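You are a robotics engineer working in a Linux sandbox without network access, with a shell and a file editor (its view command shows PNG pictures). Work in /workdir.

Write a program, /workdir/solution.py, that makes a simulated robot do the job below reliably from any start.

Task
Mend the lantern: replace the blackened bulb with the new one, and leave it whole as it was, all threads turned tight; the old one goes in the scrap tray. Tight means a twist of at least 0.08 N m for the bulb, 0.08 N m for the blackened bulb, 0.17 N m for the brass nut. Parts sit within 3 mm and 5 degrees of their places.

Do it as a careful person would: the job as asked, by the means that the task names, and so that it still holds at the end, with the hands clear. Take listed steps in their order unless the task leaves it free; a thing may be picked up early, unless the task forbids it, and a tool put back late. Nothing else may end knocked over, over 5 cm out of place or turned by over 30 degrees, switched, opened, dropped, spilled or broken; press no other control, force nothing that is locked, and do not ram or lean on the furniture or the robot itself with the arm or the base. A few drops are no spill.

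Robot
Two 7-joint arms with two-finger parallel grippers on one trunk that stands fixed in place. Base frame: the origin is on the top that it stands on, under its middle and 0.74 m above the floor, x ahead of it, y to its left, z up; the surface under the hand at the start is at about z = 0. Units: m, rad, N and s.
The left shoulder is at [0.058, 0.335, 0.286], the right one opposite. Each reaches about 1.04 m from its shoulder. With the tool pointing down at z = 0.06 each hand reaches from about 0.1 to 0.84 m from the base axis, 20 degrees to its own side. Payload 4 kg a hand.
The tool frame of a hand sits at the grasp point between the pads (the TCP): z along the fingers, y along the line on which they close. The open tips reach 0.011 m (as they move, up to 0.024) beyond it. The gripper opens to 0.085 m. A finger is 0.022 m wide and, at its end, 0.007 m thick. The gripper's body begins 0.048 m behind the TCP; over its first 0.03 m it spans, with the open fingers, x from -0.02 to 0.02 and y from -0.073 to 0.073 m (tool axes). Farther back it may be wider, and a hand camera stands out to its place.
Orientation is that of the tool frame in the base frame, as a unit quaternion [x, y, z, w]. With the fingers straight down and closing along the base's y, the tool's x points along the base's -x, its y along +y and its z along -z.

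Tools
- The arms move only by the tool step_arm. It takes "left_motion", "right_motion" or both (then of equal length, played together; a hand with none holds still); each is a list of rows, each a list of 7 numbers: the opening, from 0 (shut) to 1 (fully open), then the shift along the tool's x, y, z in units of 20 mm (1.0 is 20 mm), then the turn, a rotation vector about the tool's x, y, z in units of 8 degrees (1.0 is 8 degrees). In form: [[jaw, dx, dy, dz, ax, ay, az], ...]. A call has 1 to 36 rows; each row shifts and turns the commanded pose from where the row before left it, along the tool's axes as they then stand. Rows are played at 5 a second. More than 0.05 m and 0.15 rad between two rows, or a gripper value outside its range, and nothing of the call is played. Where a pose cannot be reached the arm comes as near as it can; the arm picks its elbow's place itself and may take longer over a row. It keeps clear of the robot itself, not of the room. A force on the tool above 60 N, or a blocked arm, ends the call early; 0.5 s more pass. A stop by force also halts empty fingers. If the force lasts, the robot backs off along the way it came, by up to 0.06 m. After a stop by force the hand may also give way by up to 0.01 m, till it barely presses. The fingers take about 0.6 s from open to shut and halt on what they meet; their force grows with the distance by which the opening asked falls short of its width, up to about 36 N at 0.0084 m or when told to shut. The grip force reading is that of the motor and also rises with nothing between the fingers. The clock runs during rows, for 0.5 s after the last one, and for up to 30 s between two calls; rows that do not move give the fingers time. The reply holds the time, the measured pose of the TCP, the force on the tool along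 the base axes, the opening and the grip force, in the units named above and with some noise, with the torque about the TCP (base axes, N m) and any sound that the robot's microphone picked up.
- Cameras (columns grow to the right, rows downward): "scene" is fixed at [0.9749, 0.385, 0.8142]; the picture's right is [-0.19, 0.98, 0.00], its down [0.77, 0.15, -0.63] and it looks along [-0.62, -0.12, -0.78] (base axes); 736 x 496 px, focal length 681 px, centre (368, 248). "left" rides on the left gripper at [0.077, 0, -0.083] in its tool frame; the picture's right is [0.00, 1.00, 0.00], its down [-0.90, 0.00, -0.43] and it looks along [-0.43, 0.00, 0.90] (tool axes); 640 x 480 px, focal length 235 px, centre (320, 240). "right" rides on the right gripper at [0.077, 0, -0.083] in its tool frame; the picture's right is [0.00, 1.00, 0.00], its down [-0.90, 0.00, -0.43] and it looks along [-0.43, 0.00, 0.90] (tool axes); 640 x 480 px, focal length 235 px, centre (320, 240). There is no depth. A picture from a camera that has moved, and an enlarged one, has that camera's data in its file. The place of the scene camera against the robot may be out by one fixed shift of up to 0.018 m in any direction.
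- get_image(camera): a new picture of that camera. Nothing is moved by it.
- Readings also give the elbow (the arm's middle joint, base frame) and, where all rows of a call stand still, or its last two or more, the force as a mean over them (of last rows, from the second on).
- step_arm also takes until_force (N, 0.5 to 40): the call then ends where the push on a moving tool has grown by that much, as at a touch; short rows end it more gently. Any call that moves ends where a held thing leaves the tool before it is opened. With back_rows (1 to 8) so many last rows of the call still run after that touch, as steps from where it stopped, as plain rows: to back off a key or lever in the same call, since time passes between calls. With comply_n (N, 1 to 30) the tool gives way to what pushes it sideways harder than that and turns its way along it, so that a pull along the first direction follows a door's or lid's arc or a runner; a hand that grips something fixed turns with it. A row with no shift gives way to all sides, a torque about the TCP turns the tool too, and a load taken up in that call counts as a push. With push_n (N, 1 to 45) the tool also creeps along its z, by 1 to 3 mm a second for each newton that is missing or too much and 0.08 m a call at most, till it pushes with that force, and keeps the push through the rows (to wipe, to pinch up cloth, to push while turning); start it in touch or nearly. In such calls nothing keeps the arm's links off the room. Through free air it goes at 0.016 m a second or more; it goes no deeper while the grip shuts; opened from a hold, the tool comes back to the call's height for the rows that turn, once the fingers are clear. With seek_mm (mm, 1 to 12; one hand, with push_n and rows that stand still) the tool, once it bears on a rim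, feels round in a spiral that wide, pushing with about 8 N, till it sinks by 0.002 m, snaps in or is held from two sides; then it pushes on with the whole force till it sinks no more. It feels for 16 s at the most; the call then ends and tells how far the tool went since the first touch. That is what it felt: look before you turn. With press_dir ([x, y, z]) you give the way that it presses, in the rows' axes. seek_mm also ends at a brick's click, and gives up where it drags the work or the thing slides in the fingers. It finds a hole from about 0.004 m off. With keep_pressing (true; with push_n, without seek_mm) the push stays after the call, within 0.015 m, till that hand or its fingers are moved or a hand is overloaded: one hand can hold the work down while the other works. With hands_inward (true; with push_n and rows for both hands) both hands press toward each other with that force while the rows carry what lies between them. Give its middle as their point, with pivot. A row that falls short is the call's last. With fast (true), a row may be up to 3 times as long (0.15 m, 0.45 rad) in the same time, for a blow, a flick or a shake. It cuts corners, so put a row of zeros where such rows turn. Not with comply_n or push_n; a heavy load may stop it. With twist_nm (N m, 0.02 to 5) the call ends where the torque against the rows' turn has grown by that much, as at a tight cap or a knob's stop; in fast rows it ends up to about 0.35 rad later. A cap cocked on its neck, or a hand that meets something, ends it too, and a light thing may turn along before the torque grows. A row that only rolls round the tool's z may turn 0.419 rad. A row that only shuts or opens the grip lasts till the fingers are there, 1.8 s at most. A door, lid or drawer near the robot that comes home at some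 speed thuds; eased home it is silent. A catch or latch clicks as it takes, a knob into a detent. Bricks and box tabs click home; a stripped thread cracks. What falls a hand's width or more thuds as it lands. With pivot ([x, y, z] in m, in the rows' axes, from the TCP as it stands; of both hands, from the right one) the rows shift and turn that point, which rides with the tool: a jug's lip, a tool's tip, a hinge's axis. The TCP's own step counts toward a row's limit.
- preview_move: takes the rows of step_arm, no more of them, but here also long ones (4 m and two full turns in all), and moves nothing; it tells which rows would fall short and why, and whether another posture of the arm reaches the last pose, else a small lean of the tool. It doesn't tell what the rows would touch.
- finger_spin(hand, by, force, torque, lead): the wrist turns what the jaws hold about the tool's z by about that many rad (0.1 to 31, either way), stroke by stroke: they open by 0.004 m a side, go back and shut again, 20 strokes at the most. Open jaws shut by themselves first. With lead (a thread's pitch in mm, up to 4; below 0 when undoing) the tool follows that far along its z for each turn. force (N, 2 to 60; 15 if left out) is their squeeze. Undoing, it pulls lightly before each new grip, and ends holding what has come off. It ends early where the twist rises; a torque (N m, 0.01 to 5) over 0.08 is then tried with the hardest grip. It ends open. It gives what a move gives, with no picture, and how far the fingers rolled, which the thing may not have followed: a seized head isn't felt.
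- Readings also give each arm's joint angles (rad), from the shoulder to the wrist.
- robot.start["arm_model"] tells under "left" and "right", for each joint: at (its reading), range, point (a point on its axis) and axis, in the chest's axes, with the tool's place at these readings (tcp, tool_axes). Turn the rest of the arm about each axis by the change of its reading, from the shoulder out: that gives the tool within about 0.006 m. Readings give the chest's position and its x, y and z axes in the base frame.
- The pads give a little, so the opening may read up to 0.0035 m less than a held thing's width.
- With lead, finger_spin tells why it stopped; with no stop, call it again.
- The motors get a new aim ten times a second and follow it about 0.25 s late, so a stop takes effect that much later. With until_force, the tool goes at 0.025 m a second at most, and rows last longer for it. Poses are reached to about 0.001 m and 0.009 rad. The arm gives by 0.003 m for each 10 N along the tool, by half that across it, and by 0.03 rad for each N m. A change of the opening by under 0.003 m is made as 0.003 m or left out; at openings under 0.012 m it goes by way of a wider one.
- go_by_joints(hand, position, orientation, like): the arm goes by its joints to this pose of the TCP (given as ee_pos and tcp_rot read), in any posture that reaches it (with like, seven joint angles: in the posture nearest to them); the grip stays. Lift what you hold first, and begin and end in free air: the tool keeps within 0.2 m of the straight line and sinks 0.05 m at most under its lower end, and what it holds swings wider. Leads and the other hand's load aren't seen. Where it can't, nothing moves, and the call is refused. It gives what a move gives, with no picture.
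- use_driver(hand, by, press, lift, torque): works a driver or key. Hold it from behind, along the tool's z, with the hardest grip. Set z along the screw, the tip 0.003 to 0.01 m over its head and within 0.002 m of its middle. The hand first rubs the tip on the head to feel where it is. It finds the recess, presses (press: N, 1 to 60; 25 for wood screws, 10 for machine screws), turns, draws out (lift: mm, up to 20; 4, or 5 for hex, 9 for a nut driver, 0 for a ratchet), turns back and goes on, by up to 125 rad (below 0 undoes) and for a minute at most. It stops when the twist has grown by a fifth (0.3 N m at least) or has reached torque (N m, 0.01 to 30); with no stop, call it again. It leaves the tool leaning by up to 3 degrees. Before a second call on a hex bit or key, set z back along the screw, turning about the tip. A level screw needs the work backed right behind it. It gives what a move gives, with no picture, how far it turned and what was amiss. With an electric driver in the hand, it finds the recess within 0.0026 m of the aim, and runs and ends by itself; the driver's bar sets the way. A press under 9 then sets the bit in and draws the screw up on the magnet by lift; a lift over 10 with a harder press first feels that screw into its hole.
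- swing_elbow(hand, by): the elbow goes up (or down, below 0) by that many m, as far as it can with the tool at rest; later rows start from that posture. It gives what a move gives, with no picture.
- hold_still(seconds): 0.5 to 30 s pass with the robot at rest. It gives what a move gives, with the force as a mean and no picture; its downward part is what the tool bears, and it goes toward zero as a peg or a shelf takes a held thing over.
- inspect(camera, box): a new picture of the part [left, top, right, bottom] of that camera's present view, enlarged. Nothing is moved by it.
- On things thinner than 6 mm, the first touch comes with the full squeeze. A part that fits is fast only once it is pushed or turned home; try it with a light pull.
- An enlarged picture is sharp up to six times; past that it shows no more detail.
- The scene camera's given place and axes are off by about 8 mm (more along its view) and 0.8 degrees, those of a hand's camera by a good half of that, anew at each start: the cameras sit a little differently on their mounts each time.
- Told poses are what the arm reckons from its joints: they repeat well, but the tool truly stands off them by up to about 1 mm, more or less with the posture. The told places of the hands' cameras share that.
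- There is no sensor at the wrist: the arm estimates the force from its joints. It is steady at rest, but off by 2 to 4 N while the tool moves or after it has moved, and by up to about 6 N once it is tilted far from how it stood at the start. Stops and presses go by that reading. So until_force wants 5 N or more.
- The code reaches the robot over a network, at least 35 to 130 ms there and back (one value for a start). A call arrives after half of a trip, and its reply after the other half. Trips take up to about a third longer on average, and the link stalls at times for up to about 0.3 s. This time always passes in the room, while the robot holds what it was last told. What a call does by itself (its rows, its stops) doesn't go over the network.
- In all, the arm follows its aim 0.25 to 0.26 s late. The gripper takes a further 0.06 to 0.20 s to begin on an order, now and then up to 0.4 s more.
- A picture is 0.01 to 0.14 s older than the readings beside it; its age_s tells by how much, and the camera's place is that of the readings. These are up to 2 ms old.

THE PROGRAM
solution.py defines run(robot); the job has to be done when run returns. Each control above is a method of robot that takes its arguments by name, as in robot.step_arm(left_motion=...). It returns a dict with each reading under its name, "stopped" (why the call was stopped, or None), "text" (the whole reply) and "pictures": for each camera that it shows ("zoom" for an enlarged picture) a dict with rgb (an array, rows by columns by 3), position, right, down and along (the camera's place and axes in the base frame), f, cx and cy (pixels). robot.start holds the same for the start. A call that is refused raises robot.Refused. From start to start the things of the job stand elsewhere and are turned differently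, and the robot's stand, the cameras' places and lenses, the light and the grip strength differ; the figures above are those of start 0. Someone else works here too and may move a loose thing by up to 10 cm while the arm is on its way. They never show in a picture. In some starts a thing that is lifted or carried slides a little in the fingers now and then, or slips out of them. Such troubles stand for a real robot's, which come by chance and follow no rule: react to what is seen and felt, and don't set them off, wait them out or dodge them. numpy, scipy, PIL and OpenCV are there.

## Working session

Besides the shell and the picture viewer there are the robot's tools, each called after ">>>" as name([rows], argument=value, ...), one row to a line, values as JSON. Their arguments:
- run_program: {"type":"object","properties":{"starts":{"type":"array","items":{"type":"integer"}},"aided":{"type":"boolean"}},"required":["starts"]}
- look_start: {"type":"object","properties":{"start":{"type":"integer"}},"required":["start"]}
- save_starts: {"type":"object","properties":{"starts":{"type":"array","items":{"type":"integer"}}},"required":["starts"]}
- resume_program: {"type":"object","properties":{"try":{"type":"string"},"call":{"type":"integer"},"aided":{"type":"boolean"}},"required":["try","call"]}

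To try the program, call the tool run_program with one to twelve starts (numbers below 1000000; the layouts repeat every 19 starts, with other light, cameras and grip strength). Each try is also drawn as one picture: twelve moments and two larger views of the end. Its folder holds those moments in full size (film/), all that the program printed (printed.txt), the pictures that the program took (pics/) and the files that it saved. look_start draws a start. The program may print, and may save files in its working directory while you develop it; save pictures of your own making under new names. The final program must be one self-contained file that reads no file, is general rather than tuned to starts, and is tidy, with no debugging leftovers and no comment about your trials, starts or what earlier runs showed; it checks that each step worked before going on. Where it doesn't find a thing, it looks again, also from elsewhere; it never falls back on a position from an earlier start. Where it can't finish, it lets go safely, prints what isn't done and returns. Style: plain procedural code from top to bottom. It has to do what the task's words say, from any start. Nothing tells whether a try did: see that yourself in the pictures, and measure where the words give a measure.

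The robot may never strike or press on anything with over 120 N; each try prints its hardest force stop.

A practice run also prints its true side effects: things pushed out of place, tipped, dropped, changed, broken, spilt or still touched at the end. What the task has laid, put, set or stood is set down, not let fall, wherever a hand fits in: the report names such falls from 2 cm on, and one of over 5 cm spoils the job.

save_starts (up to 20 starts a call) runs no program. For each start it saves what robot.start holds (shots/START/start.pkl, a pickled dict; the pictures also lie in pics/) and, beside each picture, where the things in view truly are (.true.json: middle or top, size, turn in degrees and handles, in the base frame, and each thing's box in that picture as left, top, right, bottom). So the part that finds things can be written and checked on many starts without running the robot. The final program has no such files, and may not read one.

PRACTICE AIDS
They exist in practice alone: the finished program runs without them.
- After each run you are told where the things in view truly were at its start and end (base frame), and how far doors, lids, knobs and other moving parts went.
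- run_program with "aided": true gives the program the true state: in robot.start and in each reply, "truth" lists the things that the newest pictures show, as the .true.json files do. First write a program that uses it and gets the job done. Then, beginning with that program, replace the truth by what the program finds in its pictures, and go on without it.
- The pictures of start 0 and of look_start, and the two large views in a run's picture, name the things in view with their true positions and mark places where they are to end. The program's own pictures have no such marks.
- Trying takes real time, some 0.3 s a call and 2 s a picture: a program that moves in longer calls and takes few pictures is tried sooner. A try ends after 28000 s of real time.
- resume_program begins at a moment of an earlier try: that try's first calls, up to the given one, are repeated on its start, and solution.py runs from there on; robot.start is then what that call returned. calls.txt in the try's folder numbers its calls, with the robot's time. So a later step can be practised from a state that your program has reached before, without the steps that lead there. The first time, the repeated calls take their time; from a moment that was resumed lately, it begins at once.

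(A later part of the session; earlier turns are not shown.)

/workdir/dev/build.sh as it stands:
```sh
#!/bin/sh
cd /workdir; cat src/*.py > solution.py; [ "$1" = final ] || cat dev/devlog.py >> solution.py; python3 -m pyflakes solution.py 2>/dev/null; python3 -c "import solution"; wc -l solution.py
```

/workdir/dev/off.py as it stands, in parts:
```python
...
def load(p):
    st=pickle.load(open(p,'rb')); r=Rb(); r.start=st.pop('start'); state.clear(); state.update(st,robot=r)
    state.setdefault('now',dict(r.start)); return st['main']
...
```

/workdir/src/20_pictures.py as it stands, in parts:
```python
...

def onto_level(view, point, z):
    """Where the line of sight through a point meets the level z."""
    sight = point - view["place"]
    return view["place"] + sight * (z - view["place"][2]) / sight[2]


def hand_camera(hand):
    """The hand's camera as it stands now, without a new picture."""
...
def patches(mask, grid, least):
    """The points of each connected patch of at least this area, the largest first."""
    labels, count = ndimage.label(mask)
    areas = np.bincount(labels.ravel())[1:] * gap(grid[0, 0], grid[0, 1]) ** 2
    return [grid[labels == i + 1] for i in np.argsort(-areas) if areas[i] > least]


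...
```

```bash
cd /workdir && cp -r src old/src_035 && dev/build.sh final && rm -f log.txt && python3 - <<'E'
import ast,re,collections
src=open('solution.py').read()
tree=ast.parse(src)
names=collections.Counter(n.id for n in ast.walk(tree) if isinstance(n,ast.Name) and isinstance(n.ctx,ast.Load))
defs=[]
for n in tree.body:
    if isinstance(n,(ast.FunctionDef,ast.ClassDef)): defs.append(n.name)
    elif isinstance(n,ast.Assign):
        for t in n.targets:
            defs+= [x.id for x in ast.walk(t) if isinstance(x,ast.Name)]
print('unused', [d for d in defs if names[d]==0])
print('dups',[d for d,c in collections.Counter(defs).items() if c>1])
# unused locals
for f in ast.walk(tree):
    if isinstance(f,ast.FunctionDef):
        st={n.id for n in ast.walk(f) if isinstance(n,ast.Name) and isinstance(n.ctx,ast.Store)}|{a.arg for a in f.args.args}
        ld={n.id for n in ast.walk(f) if isinstance(n,ast.Name) and isinstance(n.ctx,ast.Load)}
        if st-ld-{'_'}: print(f.name, st-ld)
import builtins
allst={n.id for n in ast.walk(tree) if isinstance(n,ast.Name) and isinstance(n.ctx,ast.Store)}|{a.arg for n in ast.walk(tree) if isinstance(n,ast.arguments) for a in n.args+n.kwonlyargs+[x for x in (n.vararg,n.kwarg) if x]}|{n.name for n in ast.walk(tree) if isinstance(n,(ast.FunctionDef,ast.ClassDef,ast.ExceptHandler))}
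print('undefined',[n for n in names if n not in allst and not hasattr(builtins,n)])
print(max(len(l) for l in src.splitlines()))
E
grep -n "truth\|open(\|pickle\|print(" solution.py; cat dev/devlog.py | head -80
```

```text
1625 solution.py
unused ['onto_level', 'run']
dups []
patches {'count'}
undefined ['np', 'cv2', 'ndimage', 'least_squares', 'Rotation']
150
735:            print(f"Trying again: {slip}.")
1599:        print(f"The {hand} hand may not be clear: {trouble}.")
1622:        print("The lantern is mended.")
1624:        print(f"Stopped: {trouble}. Not done: {', '.join(step[0] for step in to_do)}.")


# ---- development log
import inspect as _inspect, pickle as _pickle, traceback as _tb
np.set_printoptions(precision=4, suppress=True, linewidth=220)
LOG = open("log.txt", "w")
def log(*a): print(*a, file=LOG, flush=True)
def truth(name): return [t for t in state["now"].get("truth", []) if t["name"] == name and "centre" in t]
_command = command
_seen = {}
def _who(): return "<".join([f.function for f in _inspect.stack()[2:8] if f.function not in ("follow", "move", "rise", "run", "job", "<module>", "wrapped", "with_retries")][:3])
def swivel(h):
    p, R = pose(h); w = p - 0.31 * R[:, 2] - shoulder(h); w /= np.linalg.norm(w)
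    side = np.cross(UP, w); side /= np.linalg.norm(side); e = reading(h, "elbow") - shoulder(h)
    return np.degrees(np.arctan2(e @ side, e @ np.cross(w, side)))
def command(control, **arguments):
    reply = _command(control, **arguments)
    state["calls"] = state.get("calls", 0) + 1
    if control in ("inspect", "get_image"):
        s = "%d pic" % state["calls"]; p, R = pose(state.get("last", "left"))
    else:
        hands = [h for h in ("left", "right") if h + "_motion" in arguments or arguments.get("hand") == h] or [state.get("last", "left")]
        h = state["last"] = hands[0]
        p, R = pose(h); y, sw = heading_and_swing(R)
        s = "%d %s %s t%.0f %s y%.0f l%.0f F%s M%.2f w%.1f/%.0f" % (state["calls"], _who()[:50], h[0], reply["clock"], " ".join("%.1f" % x for x in p * 1000), np.degrees(wrap(y)), np.degrees(np.linalg.norm(sw)), np.round(reply[h + "_force"]).astype(int), reply[h + "_moment"][2], reply[h + "_gripper_width"] * 1000, reply[h + "_finger_force"])
        s += " e%.0f" % swivel(h)
        if control != "step_arm" or _who().startswith("try_travel"): s += " q%s" % reading(h, "joint angles").round(1)
        ex = [l for l in reply["text"].split("\n") if not l.startswith(("left_", "right_", "chest", "clock", "left joints", "right joints"))]
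        if ex: s += " !" + "|".join(ex).replace("; the commanded pose now lies on the row's line, as far along as the tool got", "").replace("the force on the tool changed by as much as was asked", "force").replace("; the commanded pose is now the measured one", "").replace("stopped in ", "")
    count = {}
    for t in reply.get("truth", []):
        if "centre" not in t: continue
        k = t["name"].split()[-1] if t["name"] != "blackened bulb" else "old"
        if k == "nut": k += str(count.setdefault(k, 0)); count["nut"] += 1
        v = (t["centre"], t["yaw"], t["tilt"])
        if k in _seen and _seen[k] != v:
            c = np.array(t["centre"]); s += " {%s %s y%d t%d" % (k, (c * 1000).round().astype(int), t["yaw"], t["tilt"])
            if np.linalg.norm(c - p) < 0.1: s += " hand%s" % (R.T @ (c - p) * 1000).round(1)
            s += "}"
        _seen[k] = v
    log(s)
    return reply
def in_reach(hand, poses):
    rows = rows_along(pose(hand), [(*each, state["opening"][hand]) for each in poses], longest=9, widest=9)
    text = state["robot"].preview_move(**{f"{hand}_motion": rows})["text"]; r = "every row is in reach" in text
    state["calls"] = state.get("calls", 0) + 1
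    if not r: log("%d no reach" % state["calls"], _who(), poses[-1][0], "y%.0f" % np.degrees(heading_and_swing(poses[-1][1])[0]), "top %.3f" % max(p[0][2] for p in poses), "n%d" % len(rows), reading(hand, "joint angles").round(1), text.replace("\n", "|")[:300])
    return r
def _short(x):
    if isinstance(x, (list, tuple)): return "(" + ", ".join(_short(e) for e in x) + ")"
    if isinstance(x, (float, np.floating)): return "%.5f" % x
    return str(x).replace("\n", "")
def _wrap(name):
    f = globals()[name]
    def wrapped(*a, **k):
        try: r = f(*a, **k)
        except Trouble as e:
            log("  RAISE", name, repr(e)); raise
        log("  =", name, _short(r)[:200]); return r
    globals()[name] = wrapped
def _step(name):
    f = globals()[name]
    def wrapped(*a, **k):
        log("## %s at call %d t%.0f" % (name, state.get("calls", 0), state["now"]["clock"]))
        keep = {k: v for k, v in state.items() if k not in ("robot", "now")}
        keep["start"] = {k: v for k, v in state["robot"].start.items() if k != "truth"}
        _pickle.dump(keep, open("state_%03d_%s.pkl" % (state.get("calls", 0), name), "wb"))
        try: return f(*a, **k)
        except Trouble as e:
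            log("  RAISE", name, repr(e), [x.name for x in _tb.extract_tb(e.__traceback__)][-4:]); raise
    globals()[name] = wrapped
for _n in "solve_mount see_nut measure_nut lifts_off spin_bulb find sight_globe sight_cage sight_bulb cage_in_hand pick_new_bulb".split():
    if _n in globals(): _wrap(_n)
for _n in "prepare take_off_nut put_back_nut take_off_cage take_off_globe scrap_old_bulb fit_new_bulb put_back_globe put_back_cage".split():
    if _n in globals(): _step(_n)
```

```bash
cd /workdir && python3 - <<'E'
import sys; sys.path.insert(0,'dev'); from ed import *
sub('20_pictures.py','''def onto_level(view, point, z):
    """Where the line of sight through a point meets the level z."""
    sight = point - view["place"]
    return view["place"] + sight * (z - view["place"][2]) / sight[2]


''','')
sub('20_pictures.py','labels, count = ndimage.label(mask)','labels, _ = ndimage.label(mask)')
E
grep -n onto_level dev/*.py | head; dev/build.sh final; rm -f log.txt; cp solution.py old/final_036.py
```

```text
1619 solution.py
```

>>> run_program(starts=[140,141,142,143,144,145,146,147,148,149,150,151], aided=false)

```text
start 140: the program ran to its end; ended at 1303 s after 567 calls; force stops 0; side effects: none; picture: runs/036_start140/film.png
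truly, at the start (base frame, m): glass globe middle [0.247, -0.389, 0.103], turned -45.0 degrees; wire cage middle [0.247, -0.389, 0.12], turned -45.0 degrees; bulb middle [0.229, -0.595, 0.016], turned 74.0 degrees; brass nut middle [0.201, -0.342, 0.067], turned -45.0 degrees; brass nut middle [0.294, -0.436, 0.067], turned -45.0 degrees; blackened bulb middle [0.247, -0.389, 0.098], turned -45.0 degrees; scrap tray top [0.523, -0.555, 0.004], turned 142.0 degrees; bulb block middle [0.392, -0.625, 0.012], turned -27.0 degrees; scrap tray middle [0.523, -0.555, 0.015], turned -38.0 degrees; leaflet middle [0.477, -0.215, 0.133], turned -53.0 degrees
truly, at the end (base frame, m): glass globe middle [0.249, -0.389, 0.103], turned 45.0 degrees; wire cage middle [0.247, -0.389, 0.12], turned -45.0 degrees; brass nut middle [0.201, -0.342, 0.067], turned 51.0 degrees; brass nut middle [0.294, -0.436, 0.067], turned 101.0 degrees; blackened bulb middle [0.513, -0.548, 0.02], turned -54.0 degrees; scrap tray top [0.523, -0.555, 0.004], turned 142.0 degrees; bulb block middle [0.392, -0.625, 0.012], turned -27.0 degrees; scrap tray middle [0.523, -0.555, 0.015], turned -38.0 degrees
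The lantern is mended.

start 141: the program ran to its end; ended at 1354 s after 620 calls; force stops 0; side effects: none; picture: runs/036_start141/film.png
truly, at the start (base frame, m): glass globe middle [0.247, -0.389, 0.103], turned -45.0 degrees; wire cage middle [0.247, -0.389, 0.12], turned -45.0 degrees; bulb middle [0.276, -0.586, 0.016], turned 62.0 degrees; brass nut middle [0.201, -0.342, 0.067], turned -45.0 degrees; brass nut middle [0.294, -0.436, 0.067], turned -45.0 degrees; blackened bulb middle [0.247, -0.389, 0.098], turned -45.0 degrees; scrap tray top [0.521, -0.462, 0.004], turned 111.0 degrees; leaflet middle [0.38, -0.1, 0.133], turned -50.0 degrees; bulb block middle [0.342, -0.681, 0.012], turned -43.0 degrees; scrap tray middle [0.521, -0.462, 0.015], turned -69.0 degrees
truly, at the end (base frame, m): glass globe middle [0.248, -0.389, 0.103], turned -140.0 degrees; wire cage middle [0.247, -0.389, 0.12], turned -45.0 degrees; bulb middle [0.247, -0.389, 0.098], turned -58.0 degrees; brass nut middle [0.201, -0.342, 0.067], turned 64.0 degrees; brass nut middle [0.294, -0.436, 0.067], turned -53.0 degrees; blackened bulb middle [0.511, -0.465, 0.021], turned 117.0 degrees; scrap tray top [0.521, -0.462, 0.004], turned 111.0 degrees; bulb block middle [0.342, -0.681, 0.012], turned -43.0 degrees; leaflet middle [0.38, -0.1, 0.133], turned -50.0 degrees
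Trying again: the new bulb has to be laid where it is easier to take.
Trying again: the right hand missed its grip.
The lantern is mended.

start 142: the program ran to its end; ended at 1409 s after 660 calls; force stops 0; side effects: none; picture: runs/036_start142/film.png
truly, at the start (base frame, m): glass globe middle [0.247, -0.389, 0.103], turned -45.0 degrees; wire cage middle [0.247, -0.389, 0.12], turned -45.0 degrees; bulb middle [0.21, -0.576, 0.016], turned -37.0 degrees; brass nut middle [0.201, -0.342, 0.067], turned -45.0 degrees; brass nut middle [0.294, -0.436, 0.067], turned -45.0 degrees; blackened bulb middle [0.247, -0.389, 0.098], turned -45.0 degrees; scrap tray top [0.517, -0.557, 0.004], turned 155.0 degrees; leaflet middle [0.394, -0.202, 0.133], turned -48.0 degrees; bulb block middle [0.405, -0.649, 0.012], turned -48.0 degrees; scrap tray middle [0.517, -0.557, 0.015], turned -25.0 degrees
truly, at the end (base frame, m): glass globe middle [0.247, -0.389, 0.103], turned -45.0 degrees; wire cage middle [0.248, -0.388, 0.12], turned -45.0 degrees; brass nut middle [0.201, -0.342, 0.067], turned 30.0 degrees; brass nut middle [0.294, -0.436, 0.067], turned 46.0 degrees; blackened bulb middle [0.517, -0.552, 0.021], turned 101.0 degrees; scrap tray top [0.517, -0.557, 0.004], turned 155.0 degrees; bulb block middle [0.405, -0.649, 0.012], turned -48.0 degrees; scrap tray middle [0.517, -0.557, 0.015], turned -25.0 degrees; leaflet middle [0.394, -0.202, 0.133], turned -48.0 degrees
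Trying again: the new bulb has to be laid where it is easier to take.
Trying again: a part does not go into its seat.
The lantern is mended.

start 143: the program ran to its end; ended at 1290 s after 568 calls; force stops 0; side effects: none; picture: runs/036_start143/film.png
truly, at the start (base frame, m): glass globe middle [0.247, -0.389, 0.103], turned -45.0 degrees; wire cage middle [0.247, -0.389, 0.12], turned -45.0 degrees; bulb middle [0.209, -0.601, 0.016], turned -66.0 degrees; brass nut middle [0.201, -0.342, 0.067], turned -45.0 degrees; brass nut middle [0.294, -0.436, 0.067], turned -45.0 degrees; blackened bulb middle [0.247, -0.389, 0.098], turned -45.0 degrees; scrap tray top [0.512, -0.569, 0.004], turned 140.0 degrees; leaflet middle [0.508, -0.195, 0.133], turned -33.0 degrees; scrap tray middle [0.512, -0.569, 0.015], turned -40.0 degrees; bulb block middle [0.381, -0.65, 0.012], turned -32.0 degrees
truly, at the end (base frame, m): glass globe middle [0.248, -0.389, 0.103], turned -46.0 degrees; wire cage middle [0.248, -0.39, 0.12], turned -45.0 degrees; bulb middle [0.247, -0.389, 0.098], turned -77.0 degrees; brass nut middle [0.201, -0.342, 0.067], turned 31.0 degrees; brass nut middle [0.294, -0.436, 0.067], turned -29.0 degrees; blackened bulb middle [0.503, -0.555, 0.02], turned -74.0 degrees; scrap tray top [0.512, -0.569, 0.004], turned 140.0 degrees; bulb block middle [0.381, -0.65, 0.012], turned -32.0 degrees; scrap tray middle [0.512, -0.569, 0.015], turned -40.0 degrees
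The lantern is mended.

start 144: the program ran to its end; ended at 1309 s after 580 calls; force stops 0; side effects: none; picture: runs/036_start144/film.png
truly, at the start (base frame, m): glass globe middle [0.247, -0.389, 0.103], turned -45.0 degrees; wire cage middle [0.247, -0.389, 0.12], turned -45.0 degrees; bulb middle [0.423, -0.732, 0.016], turned -70.0 degrees; brass nut middle [0.201, -0.342, 0.067], turned -45.0 degrees; brass nut middle [0.294, -0.436, 0.067], turned -45.0 degrees; blackened bulb middle [0.247, -0.389, 0.098], turned -45.0 degrees; scrap tray top [0.459, -0.515, 0.004], turned 136.0 degrees; scrap tray middle [0.459, -0.515, 0.015], turned -44.0 degrees; leaflet middle [0.47, -0.226, 0.133], turned -39.0 degrees; bulb block middle [0.319, -0.621, 0.012], turned -23.0 degrees
truly, at the end (base frame, m): glass globe middle [0.248, -0.388, 0.103], turned -135.0 degrees; wire cage middle [0.248, -0.389, 0.12], turned -45.0 degrees; bulb middle [0.247, -0.389, 0.098], turned -112.0 degrees; brass nut middle [0.201, -0.342, 0.067], turned 102.0 degrees; brass nut middle [0.294, -0.436, 0.067], turned 66.0 degrees; blackened bulb middle [0.454, -0.509, 0.021], turned 113.0 degrees; scrap tray top [0.459, -0.515, 0.004], turned 136.0 degrees; bulb block middle [0.319, -0.621, 0.012], turned -23.0 degrees
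The lantern is mended.

start 145: the program ran to its end; ended at 1281 s after 566 calls; force stops 0; side effects: none; picture: runs/036_start145/film.png
truly, at the start (base frame, m): glass globe middle [0.247, -0.389, 0.103], turned -45.0 degrees; wire cage middle [0.247, -0.389, 0.12], turned -45.0 degrees; bulb middle [0.242, -0.6, 0.016], turned -94.0 degrees; brass nut middle [0.201, -0.342, 0.067], turned -45.0 degrees; brass nut middle [0.294, -0.436, 0.067], turned -45.0 degrees; blackened bulb middle [0.247, -0.389, 0.098], turned -45.0 degrees; scrap tray top [0.467, -0.507, 0.004], turned 150.0 degrees; leaflet middle [0.45, -0.158, 0.133], turned -53.0 degrees; bulb block middle [0.328, -0.665, 0.012], turned -84.0 degrees; scrap tray middle [0.467, -0.507, 0.015], turned -30.0 degrees
truly, at the end (base frame, m): glass globe middle [0.248, -0.389, 0.103], turned -31.0 degrees; wire cage middle [0.248, -0.388, 0.12], turned -45.0 degrees; bulb middle [0.247, -0.389, 0.098], turned 74.0 degrees; brass nut middle [0.201, -0.342, 0.067], turned 104.0 degrees; brass nut middle [0.294, -0.436, 0.067], turned 102.0 degrees; blackened bulb middle [0.477, -0.508, 0.021], turned -93.0 degrees; scrap tray top [0.467, -0.507, 0.004], turned 150.0 degrees; bulb block middle [0.328, -0.665, 0.012], turned -84.0 degrees; leaflet middle [0.45, -0.158, 0.133], turned -53.0 degrees
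Trying again: the globe has been moved.
The lantern is mended.

start 146: the program ran to its end; ended at 1497 s after 683 calls; force stops 0; side effects: none; picture: runs/036_start146/film.png
truly, at the start (base frame, m): glass globe middle [0.247, -0.389, 0.103], turned -45.0 degrees; wire cage middle [0.247, -0.389, 0.12], turned -45.0 degrees; bulb middle [0.291, -0.592, 0.016], turned -20.0 degrees; brass nut middle [0.201, -0.342, 0.067], turned -45.0 degrees; brass nut middle [0.294, -0.436, 0.067], turned -45.0 degrees; blackened bulb middle [0.247, -0.389, 0.098], turned -45.0 degrees; scrap tray top [0.469, -0.53, 0.004], turned -72.0 degrees; leaflet middle [0.547, -0.232, 0.133], turned -37.0 degrees; scrap tray middle [0.469, -0.53, 0.015], turned 108.0 degrees; bulb block middle [0.367, -0.638, 0.012], turned -58.0 degrees
truly, at the end (base frame, m): glass globe middle [0.247, -0.389, 0.103], turned -46.0 degrees; wire cage middle [0.248, -0.389, 0.12], turned -45.0 degrees; bulb middle [0.247, -0.389, 0.098], turned -68.0 degrees; brass nut middle [0.201, -0.342, 0.067], turned 133.0 degrees; brass nut middle [0.294, -0.436, 0.067], turned 102.0 degrees; blackened bulb middle [0.479, -0.531, 0.021], turned -91.0 degrees; scrap tray top [0.469, -0.53, 0.004], turned -72.0 degrees; bulb block middle [0.367, -0.638, 0.012], turned -58.0 degrees; scrap tray middle [0.469, -0.53, 0.015], turned 108.0 degrees
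Trying again: the new bulb has to be laid where it is easier to take.
Trying again: a part does not go into its seat.
The lantern is mended.

start 147: the program ran to its end; ended at 1314 s after 583 calls; force stops 0; side effects: none; picture: runs/036_start147/film.png
truly, at the start (base frame, m): glass globe middle [0.247, -0.389, 0.103], turned -45.0 degrees; wire cage middle [0.247, -0.389, 0.12], turned -45.0 degrees; bulb middle [0.377, -0.521, 0.016], turned 101.0 degrees; brass nut middle [0.201, -0.342, 0.067], turned -45.0 degrees; brass nut middle [0.294, -0.436, 0.067], turned -45.0 degrees; blackened bulb middle [0.247, -0.389, 0.098], turned -45.0 degrees; scrap tray top [0.542, -0.496, 0.004], turned 131.0 degrees; leaflet middle [0.389, -0.169, 0.133], turned -29.0 degrees; scrap tray middle [0.542, -0.496, 0.015], turned -49.0 degrees; bulb block middle [0.308, -0.631, 0.012], turned -55.0 degrees
truly, at the end (base frame, m): glass globe middle [0.248, -0.39, 0.103], turned 44.0 degrees; wire cage middle [0.247, -0.39, 0.12], turned -45.0 degrees; bulb middle [0.247, -0.389, 0.098], turned -104.0 degrees; brass nut middle [0.201, -0.342, 0.067], turned 117.0 degrees; brass nut middle [0.294, -0.436, 0.067], turned 152.0 degrees; blackened bulb middle [0.528, -0.49, 0.02], turned -55.0 degrees; scrap tray top [0.542, -0.496, 0.004], turned 131.0 degrees; bulb block middle [0.308, -0.631, 0.012], turned -55.0 degrees; leaflet middle [0.389, -0.169, 0.133], turned -29.0 degrees
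The lantern is mended.

start 148: the program ran to its end; ended at 1347 s after 648 calls; force stops 0; side effects: none; picture: runs/036_start148/film.png
truly, at the start (base frame, m): glass globe middle [0.247, -0.389, 0.103], turned -45.0 degrees; wire cage middle [0.247, -0.389, 0.12], turned -45.0 degrees; bulb middle [0.203, -0.575, 0.016], turned -179.0 degrees; brass nut middle [0.201, -0.342, 0.067], turned -45.0 degrees; brass nut middle [0.294, -0.436, 0.067], turned -45.0 degrees; blackened bulb middle [0.247, -0.389, 0.098], turned -45.0 degrees; scrap tray top [0.443, -0.472, 0.004], turned 134.0 degrees; scrap tray middle [0.443, -0.472, 0.015], turned -46.0 degrees; bulb block middle [0.399, -0.633, 0.012], turned -55.0 degrees; leaflet middle [0.487, -0.21, 0.133], turned -54.0 degrees
truly, at the end (base frame, m): glass globe middle [0.247, -0.389, 0.103], turned 135.0 degrees; wire cage middle [0.248, -0.389, 0.12], turned -45.0 degrees; bulb middle [0.247, -0.389, 0.098], turned -65.0 degrees; brass nut middle [0.201, -0.342, 0.067], turned 65.0 degrees; brass nut middle [0.294, -0.436, 0.067], turned 116.0 degrees; blackened bulb middle [0.438, -0.477, 0.021], turned 148.0 degrees; scrap tray top [0.443, -0.472, 0.004], turned 134.0 degrees; bulb block middle [0.399, -0.633, 0.012], turned -55.0 degrees
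Trying again: a part does not go into its seat.
The lantern is mended.

start 149: the program ran to its end; ended at 1212 s after 560 calls; force stops 0; side effects: none; picture: runs/036_start149/film.png
truly, at the start (base frame, m): glass globe middle [0.247, -0.389, 0.103], turned -45.0 degrees; wire cage middle [0.247, -0.389, 0.12], turned -45.0 degrees; bulb middle [0.26, -0.656, 0.016], turned -124.0 degrees; brass nut middle [0.294, -0.436, 0.067], turned -45.0 degrees; blackened bulb middle [0.247, -0.389, 0.098], turned -45.0 degrees; scrap tray top [0.538, -0.536, 0.004], turned 126.0 degrees; scrap tray middle [0.538, -0.536, 0.015], turned -54.0 degrees; bulb block middle [0.364, -0.611, 0.012], turned -54.0 degrees; leaflet middle [0.374, -0.194, 0.133], turned -34.0 degrees
truly, at the end (base frame, m): glass globe middle [0.248, -0.388, 0.103], turned -50.0 degrees; wire cage middle [0.248, -0.389, 0.12], turned -45.0 degrees; bulb middle [0.247, -0.389, 0.098], turned -73.0 degrees; brass nut middle [0.201, -0.342, 0.067], turned -8.0 degrees; brass nut middle [0.294, -0.436, 0.067], turned -28.0 degrees; blackened bulb middle [0.528, -0.539, 0.021], turned 117.0 degrees; scrap tray top [0.538, -0.536, 0.004], turned 126.0 degrees; bulb block middle [0.364, -0.611, 0.012], turned -54.0 degrees; leaflet middle [0.374, -0.194, 0.133], turned -34.0 degrees
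The lantern is mended.

start 150: the program ran to its end; ended at 1284 s after 583 calls; force stops 0; side effects: none; picture: runs/036_start150/film.png
truly, at the start (base frame, m): glass globe middle [0.247, -0.389, 0.103], turned -45.0 degrees; wire cage middle [0.247, -0.389, 0.12], turned -45.0 degrees; bulb middle [0.26, -0.567, 0.016], turned -107.0 degrees; brass nut middle [0.201, -0.342, 0.067], turned -45.0 degrees; brass nut middle [0.294, -0.436, 0.067], turned -45.0 degrees; blackened bulb middle [0.247, -0.389, 0.098], turned -45.0 degrees; scrap tray top [0.535, -0.459, 0.004], turned 136.0 degrees; bulb block middle [0.452, -0.574, 0.012], turned -46.0 degrees; scrap tray middle [0.535, -0.459, 0.015], turned -44.0 degrees; leaflet middle [0.384, -0.144, 0.133], turned -55.0 degrees
truly, at the end (base frame, m): glass globe middle [0.247, -0.388, 0.103], turned 45.0 degrees; wire cage middle [0.248, -0.39, 0.12], turned -45.0 degrees; bulb middle [0.247, -0.389, 0.098], turned -83.0 degrees; brass nut middle [0.201, -0.342, 0.067], turned 78.0 degrees; brass nut middle [0.294, -0.436, 0.067], turned 139.0 degrees; blackened bulb middle [0.523, -0.466, 0.021], turned 119.0 degrees; scrap tray top [0.535, -0.459, 0.004], turned 136.0 degrees; bulb block middle [0.452, -0.574, 0.012], turned -46.0 degrees; leaflet middle [0.384, -0.144, 0.133], turned -55.0 degrees
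Trying again: the new bulb has been moved.
The lantern is mended.

start 151: the program ran to its end; ended at 1293 s after 582 calls; force stops 0; side effects: none; picture: runs/036_start151/film.png
truly, at the start (base frame, m): glass globe middle [0.247, -0.389, 0.103], turned -45.0 degrees; wire cage middle [0.247, -0.389, 0.12], turned -45.0 degrees; bulb middle [0.356, -0.714, 0.016], turned -104.0 degrees; brass nut middle [0.201, -0.342, 0.067], turned -45.0 degrees; brass nut middle [0.294, -0.436, 0.067], turned -45.0 degrees; blackened bulb middle [0.247, -0.389, 0.098], turned -45.0 degrees; scrap tray top [0.449, -0.522, 0.004], turned 136.0 degrees; scrap tray middle [0.449, -0.522, 0.015], turned -44.0 degrees; bulb block middle [0.319, -0.625, 0.012], turned -28.0 degrees; leaflet middle [0.52, -0.254, 0.133], turned -38.0 degrees
truly, at the end (base frame, m): glass globe middle [0.248, -0.389, 0.103], turned -47.0 degrees; wire cage middle [0.247, -0.39, 0.12], turned -45.0 degrees; bulb middle [0.247, -0.389, 0.098], turned -77.0 degrees; brass nut middle [0.201, -0.342, 0.067], turned -38.0 degrees; brass nut middle [0.294, -0.436, 0.067], turned -27.0 degrees; blackened bulb middle [0.439, -0.525, 0.021], turned 117.0 degrees; scrap tray top [0.449, -0.522, 0.004], turned 136.0 degrees; bulb block middle [0.319, -0.625, 0.012], turned -28.0 degrees; scrap tray middle [0.449, -0.522, 0.015], turned -44.0 degrees
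Trying again: the globe has been moved.
The lantern is mended.
```

```bash
cd /workdir; grep -l "globe has been moved\|globe is not where" runs/03[0-5]*/log.txt | head; for f in $(grep -l "globe has been moved\|globe is not where" runs/03[0-5]*/log.txt | head -6); do echo $f; grep -o "{globe [^}]*}" $f | awk '{print}' | uniq | tail -32 | cut -c1-45 | tr '\n' ' '; echo; done; python3 - <<'E'
import json,glob
f=sorted(glob.glob('shots/100/pics/*scene*.true.json'))
print(f)
print(json.dumps(json.load(open(f[0])))[:2500])
E
```

```text
runs/030_start49/log.txt
runs/030_start59/log.txt
runs/030_start60/log.txt
runs/030_start62/log.txt
runs/030_start74/log.txt
runs/034_start99/log.txt
runs/030_start49/log.txt
{globe [ 247 -389  122] y-45 t0 hand[-0.7  0. {globe [ 246 -388  217] y-45 t0 hand[ 0.  -0. {globe [ 246 -389  231] y-45 t0 hand[-0.4 -0. {globe [119 -33  83] y-39 t0 hand[-0.3  0.7 2 {globe [119 -33  47] y-39 t0 hand[ 0.1  0.7 2 {globe [118 -33  47] y-39 t0 hand[ 5.1  0.1 2 {globe [118 -34  67] y-39 t0 hand[ 4.7 -0.  2 {globe [118 -33  84] y-39 t0 hand[ 5.3  0.2 2 {globe [ 247 -389  232] y-135 t0 hand[ 4.8 -0 {globe [ 247 -389  219] y-135 t0 hand[ 4.9  0 {globe [ 246 -389  120] y-135 t0 hand[ 4.9  0 {globe [ 247 -389  103] y-135 t0 hand[ 5.   0 
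runs/030_start59/log.txt
{globe [ 248 -389  103] y-45 t0 hand[ 1.6  0. {globe [ 248 -388  121] y-45 t0 hand[ 0.9 -0. {globe [ 248 -388  218] y-45 t0 hand[ 1.1  0. {globe [ 248 -388  230] y-45 t0 hand[ 1.2 -0. {globe [127 -31 135] y50 t0 hand[ 1.6  0.2 25 {globe [128 -32  82] y50 t1 hand[ 1.3  0.5 24 {globe [128 -32  47] y50 t0 hand[ 1.4  0.5 25 {globe [  93 -102   50] y54 t4} {globe [  86 -116   48] y58 t2} {globe [  84 -119   47] y59 t0} {globe [  83 -119   47] y59 t0 hand[-5.4  0.1 {globe [  83 -118   67] y59 t0 hand[-5.3  0.2 {globe [  83 -119   83] y59 t0 hand[-5.6 -0.5 {globe [ 249 -389  230] y-42 t0 hand[-5.4  0. {globe [ 247 -388  218] y-42 t0 hand[-5.5 -0. {globe [ 247 -389  119] y-42 t0 hand[-5.9  0. {globe [ 247 -389  120] y-42 t0 hand[-5.8  0. {globe [ 247 -388  103] y-42 t0 hand[-5.2  0. 
runs/030_start60/log.txt
{globe [ 248 -389  103] y-45 t0 hand[ 0.6  0. {globe [ 247 -388  121] y-45 t0 hand[ 1.  -0. {globe [ 248 -389  217] y-45 t0 hand[ 0.3  0. {globe [ 247 -389  230] y-45 t0 hand[ 0.3  0. {globe [ 681 -461   83] y-130 t0 hand[ 0.7  0 {globe [ 681 -461   47] y-130 t0 hand[ 0.7 -0 
runs/030_start62/log.txt
{globe [ 248 -389  103] y-45 t0 hand[ 0.6 -0. {globe [ 247 -389  121] y-45 t0 hand[-0.4  0. {globe [ 247 -388  217] y-45 t0 hand[-0.1 -0. {globe [ 247 -389  231] y-45 t0 hand[ 0.2  0. {globe [ 544 -364   82] y-32 t0 hand[ 0.5 -0. {globe [ 544 -365   47] y-32 t0 hand[ 0.4 -0. 
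runs/030_start74/log.txt
{globe [ 247 -389  121] y-45 t0 hand[ 0.4  0. {globe [ 248 -389  218] y-45 t0 hand[ 1.3 -0. {globe [ 247 -389  232] y-45 t0 hand[ 0.6  0. {globe [115 -31 108] y52 t0 hand[ 1.4  0.2 24 {globe [116 -31  83] y52 t0 hand[ 1.5  0.2 24 {globe [116 -31  47] y52 t0 hand[ 1.4 -0.1 24 {globe [ 76 -76  47] y50 t0} {globe [ 77 -76  68] y50 t0 hand[-4.8 -0.3 24 {globe [ 77 -76  83] y50 t0 hand[-4.7  0.1 24 {globe [ 246 -389  231] y126 t0 hand[-4.6  0. {globe [ 248 -388  217] y126 t0 hand[-4.6  0. {globe [ 248 -387  120] y127 t0 hand[-4.8  0. {globe [ 247 -388  120] y126 t0 hand[-4.   0. {globe [ 247 -387  120] y126 t0 hand[-4.5 -0. {globe [ 247 -388  120] y126 t0 hand[-4.9 -0. {globe [ 247 -388  103] y127 t0 hand[-4.4 -0. 
runs/034_start99/log.txt
{globe [ 248 -388  103] y-45 t0} {globe [ 249 -388  103] y-45 t1 hand[ 1.4  0. {globe [ 248 -388  103] y-45 t0 hand[ 0.6 -0. {globe [ 248 -389  103] y-45 t0 hand[ 0.1  0. {globe [ 249 -388  103] y-45 t0} {globe [ 248 -388  103] y-45 t0 hand[ 2.  -1. {globe [ 247 -390  103] y-46 t0 hand[ 0.3  0. {globe [ 248 -390  121] y-46 t0 hand[ 0.8  0. {globe [ 246 -389  216] y-46 t0 hand[-0.   0. {globe [ 246 -389  231] y-46 t0 hand[ 0.2  0. {globe [134 -37  82] y48 t0 hand[-0.2 -0.4 25 {globe [134 -37  47] y47 t0 hand[ 0.7 -0.4 25 {globe [211  12  47] y48 t0} {globe [211  11  47] y48 t0} {globe [211  11  67] y48 t0 hand[ 0.8 -0.4 25 {globe [211  10 189] y48 t0 hand[ 1.2 -0.2 24 {globe [ 247 -389  231] y-7 t0 hand[ 0.8  0.5 {globe [ 248 -390  218] y-6 t0 hand[ 0.8 -0.3 {globe [ 248 -389  120] y-7 t0 hand[ 1.2 -0.5 {globe [ 248 -389  103] y-7 t0 hand[ 0.7 -0.1 
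['shots/100/pics/000_scene.true.json']
{"time_s": 0.0, "things": [{"name": "glass globe", "centre": [0.247, -0.389, 0.103], "size": [0.058, 0.058, 0.094], "yaw": -45.0, "tilt": 0, "foot_top_z": [0.056, 0.15], "box": [315, 237, 349, 289]}, {"name": "wire cage", "centre": [0.247, -0.389, 0.12], "size": [0.156, 0.09, 0.128], "yaw": -45.0, "tilt": 0, "foot_top_z": [0.056, 0.184], "box": [298, 221, 370, 303]}, {"name": "bulb", "centre": [0.383, -0.488, 0.016], "size": [0.033, 0.033, 0.079], "yaw": -91.0, "tilt": 91, "foot_top_z": [-0.003, 0.036], "box": [391, 321, 436, 340]}, {"name": "brass nut", "centre": [0.201, -0.342, 0.067], "size": [0.025, 0.024, 0.016], "yaw": -45.0, "tilt": 0, "foot_top_z": [0.059, 0.075], "box": [299, 255, 313, 268]}, {"name": "brass nut", "centre": [0.294, -0.436, 0.067], "size": [0.025, 0.024, 0.016], "yaw": -45.0, "tilt": 0, "foot_top_z": [0.059, 0.075], "box": [353, 284, 367, 298]}, {"name": "blackened bulb", "centre": [0.247, -0.389, 0.098], "size": [0.033, 0.033, 0.079], "yaw": -45.0, "tilt": 0, "foot_top_z": [0.058, 0.137], "box": [322, 244, 341, 275]}, {"name": "scrap tray", "top": [0.527, -0.559, 0.004], "size": [0.148, 0.108], "yaw": 139.0}, {"name": "leaflet", "centre": [0.346, -0.12, 0.133], "size": [0.42, 0.193, 0.265], "yaw": -51.0, "tilt": 0, "foot_top_z": [0.0, 0.265], "box": [279, 73, 476, 284]}, {"name": "scrap tray", "centre": [0.527, -0.559, 0.015], "size": [0.16, 0.12, 0.03], "yaw": -41.0, "tilt": 0, "foot_top_z": [0.0, 0.03], "box": [447, 312, 562, 401]}, {"name": "bulb block", "centre": [0.234, -0.609, 0.012], "size": [0.07, 0.07, 0.024], "yaw": -45.0, "tilt": 0, "foot_top_z": [0.0, 0.024], "box": [300, 363, 362, 419]}]}
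```

View /workdir/runs/036_start140/film.png

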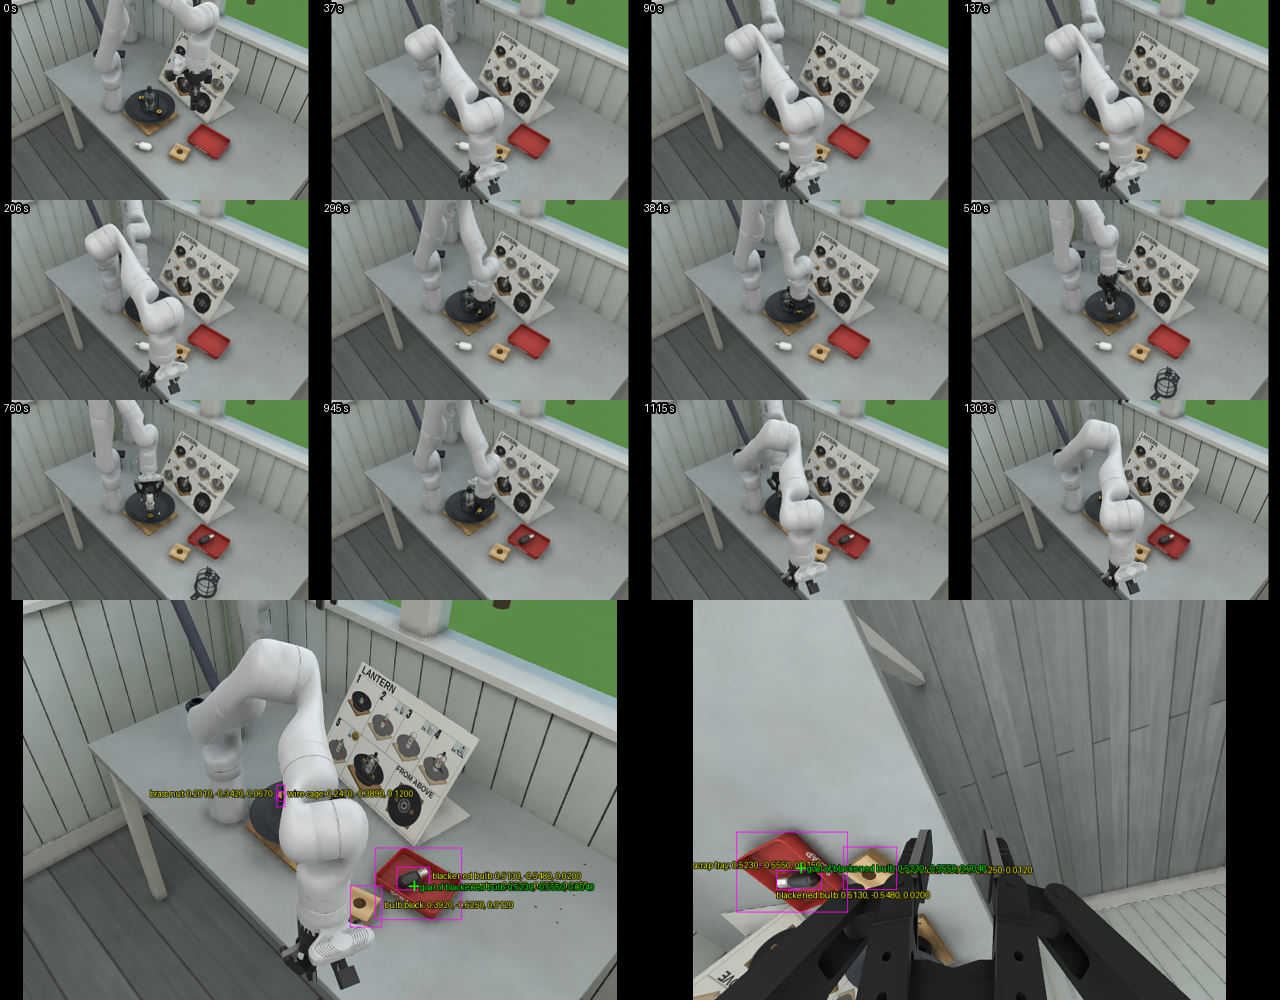

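```bash
cd /workdir && for f in runs/03[0-4]*/log.txt; do echo -n "$(grep -o '{cage [^}]*}' $f | tail -1 | grep -o ' y-\?[0-9]*') "; done | tr ' ' '\n' | sort | uniq -c; cat dev/ed.py
```

```text
     46 
      1 y-120
      1 y-135
      1 y-136
      1 y-138
     36 y-45
      1 y135
      5 y45
def sub(p,a,b):
    p='/workdir/src/'+p; s=open(p).read(); assert s.count(a)==1,(p,a[:60],s.count(a)); open(p,'w').write(s.replace(a,b))
def fn(p,name,new):
    import re
    p='/workdir/src/'+p; s=open(p).read()
    m=re.search(r'^def %s\(.*?(?=^(def |# -----)|\Z)'%name,s,re.S|re.M); assert m,name
    new=new.strip('\n'); open(p,'w').write(s[:m.start()]+(new+'\n\n\n' if new else '')+s[m.end():])
```

```bash
cd /workdir && ls runs | wc -l; for f in runs/0[23]*/log.txt; do awk -v f=$f '/^## /{step=$2} /left the tool/{print f, step, substr($0,1,130)}' $f; done | sed 's#runs/##; s#/log.txt##' | cut -c1-190
```

```text
166
021_start15 put_back_nut 561 land<lower_into<start_nut l t1213 203.1 -340.3 112.2 y93 l15 F[ 2  0 -1] M0.15 w17.3/0 e11 !row 1 (left hand): the held thing 
022_start39 put_back_cage 333 try_travel<travel_to_any<put_back_cage r t842 559.1 -713.5 172.3 y143 l0 F[2 0 1] M0.06 w11.5/0 e9 q[-0.6  0.9  0.2  0.9 -0.2 
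022_start49 put_back_cage 329 try_travel<travel_to_any<put_back_cage r t839 503.7 -555.8 211.6 y174 l0 F[ 0 -2 -2] M0.18 w12.0/0 e6 q[-0.3  0.5  0.2  1.5 -0
022_start49 put_back_cage 440 try_travel<travel_to_any<put_back_cage r t978 375.0 -460.7 291.3 y-161 l0 F[-1 -2 -3] M-0.01 w12.3/0 e-0 q[-0.3  0.1  0.1  1.8
026_start56 take_off_globe 223 set_aside<take_off_globe r t504 247.3 -388.5 214.6 y162 l0 F[-1  0 -1] M-0.09 w52.1/0 e2 !row 6 (right hand): the held thing l
026_start70 put_back_cage 628 try_travel<travel_to_any<put_back_cage r t1202 476.0 -693.0 201.6 y152 l0 F[0 1 0] M0.16 w12.0/0 e9 q[-0.6  0.7  0.3  1.3 -0.2
029_start60 put_back_nut 472 carry_nut<start_nut<put_back_nut l t1112 230.9 -313.0 108.4 y116 l15 F[-1  0 -1] M-0.07 w17.7/0 e-4 !row 1 (left hand): the he
029_start62 take_off_nut 121 carry_nut<park_nut<take_off_nut l t251 236.7 -311.4 108.7 y118 l15 F[1 1 0] M0.15 w17.7/0 e-6 !row 3 (left hand): the held thi
031_start85 take_off_cage 202 set_aside<take_off_cage r t458 246.0 -388.5 307.4 y-134 l0 F[ 1  0 -2] M0.01 w11.5/0 e32 !row 7 (right hand): the held thing l
031_start85 put_back_nut 399 carry_nut<start_nut<put_back_nut r t924 280.4 -449.7 98.3 y-77 l15 F[ 1 -2  0] M0.06 w17.9/0 e-4 !row 8 (right hand): the held
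032_start89 take_off_cage 200 set_aside<take_off_cage r t462 247.6 -390.5 259.3 y-135 l0 F[-1  1 -1] M-0.10 w12.0/0 e13 !row 4 (right hand): the held thing 
032_start94 put_back_nut 363 carry_nut<start_nut<put_back_nut r t841 285.0 -448.3 101.5 y-83 l14 F[1 1 2] M0.22 w16.7/0 e-0 !row 11 (right hand): the held 
033_start99 put_back_nut 497 carry_nut<park_nut<start_nut r t984 280.6 -450.8 97.7 y-78 l15 F[ 0  0 -2] M0.01 w17.7/0 e-2 !row 5 (right hand): the held thi
034_start121 take_off_cage 261 set_opening<grip<grip_cover r t534 248.8 -389.1 198.3 y-135 l0 F[-3 -2  4] M-0.01 w10.1/0 e4 !row 1 (right hand): the held thi
034_start94 take_off_nut 68 stroke_nut<undo_nut<take_off_nut l t64 197.3 -338.7 99.3 y108 l16 F[0 3 5] M-0.23 w19.6/0 e-4 !row 4 (left hand): the held thin
```

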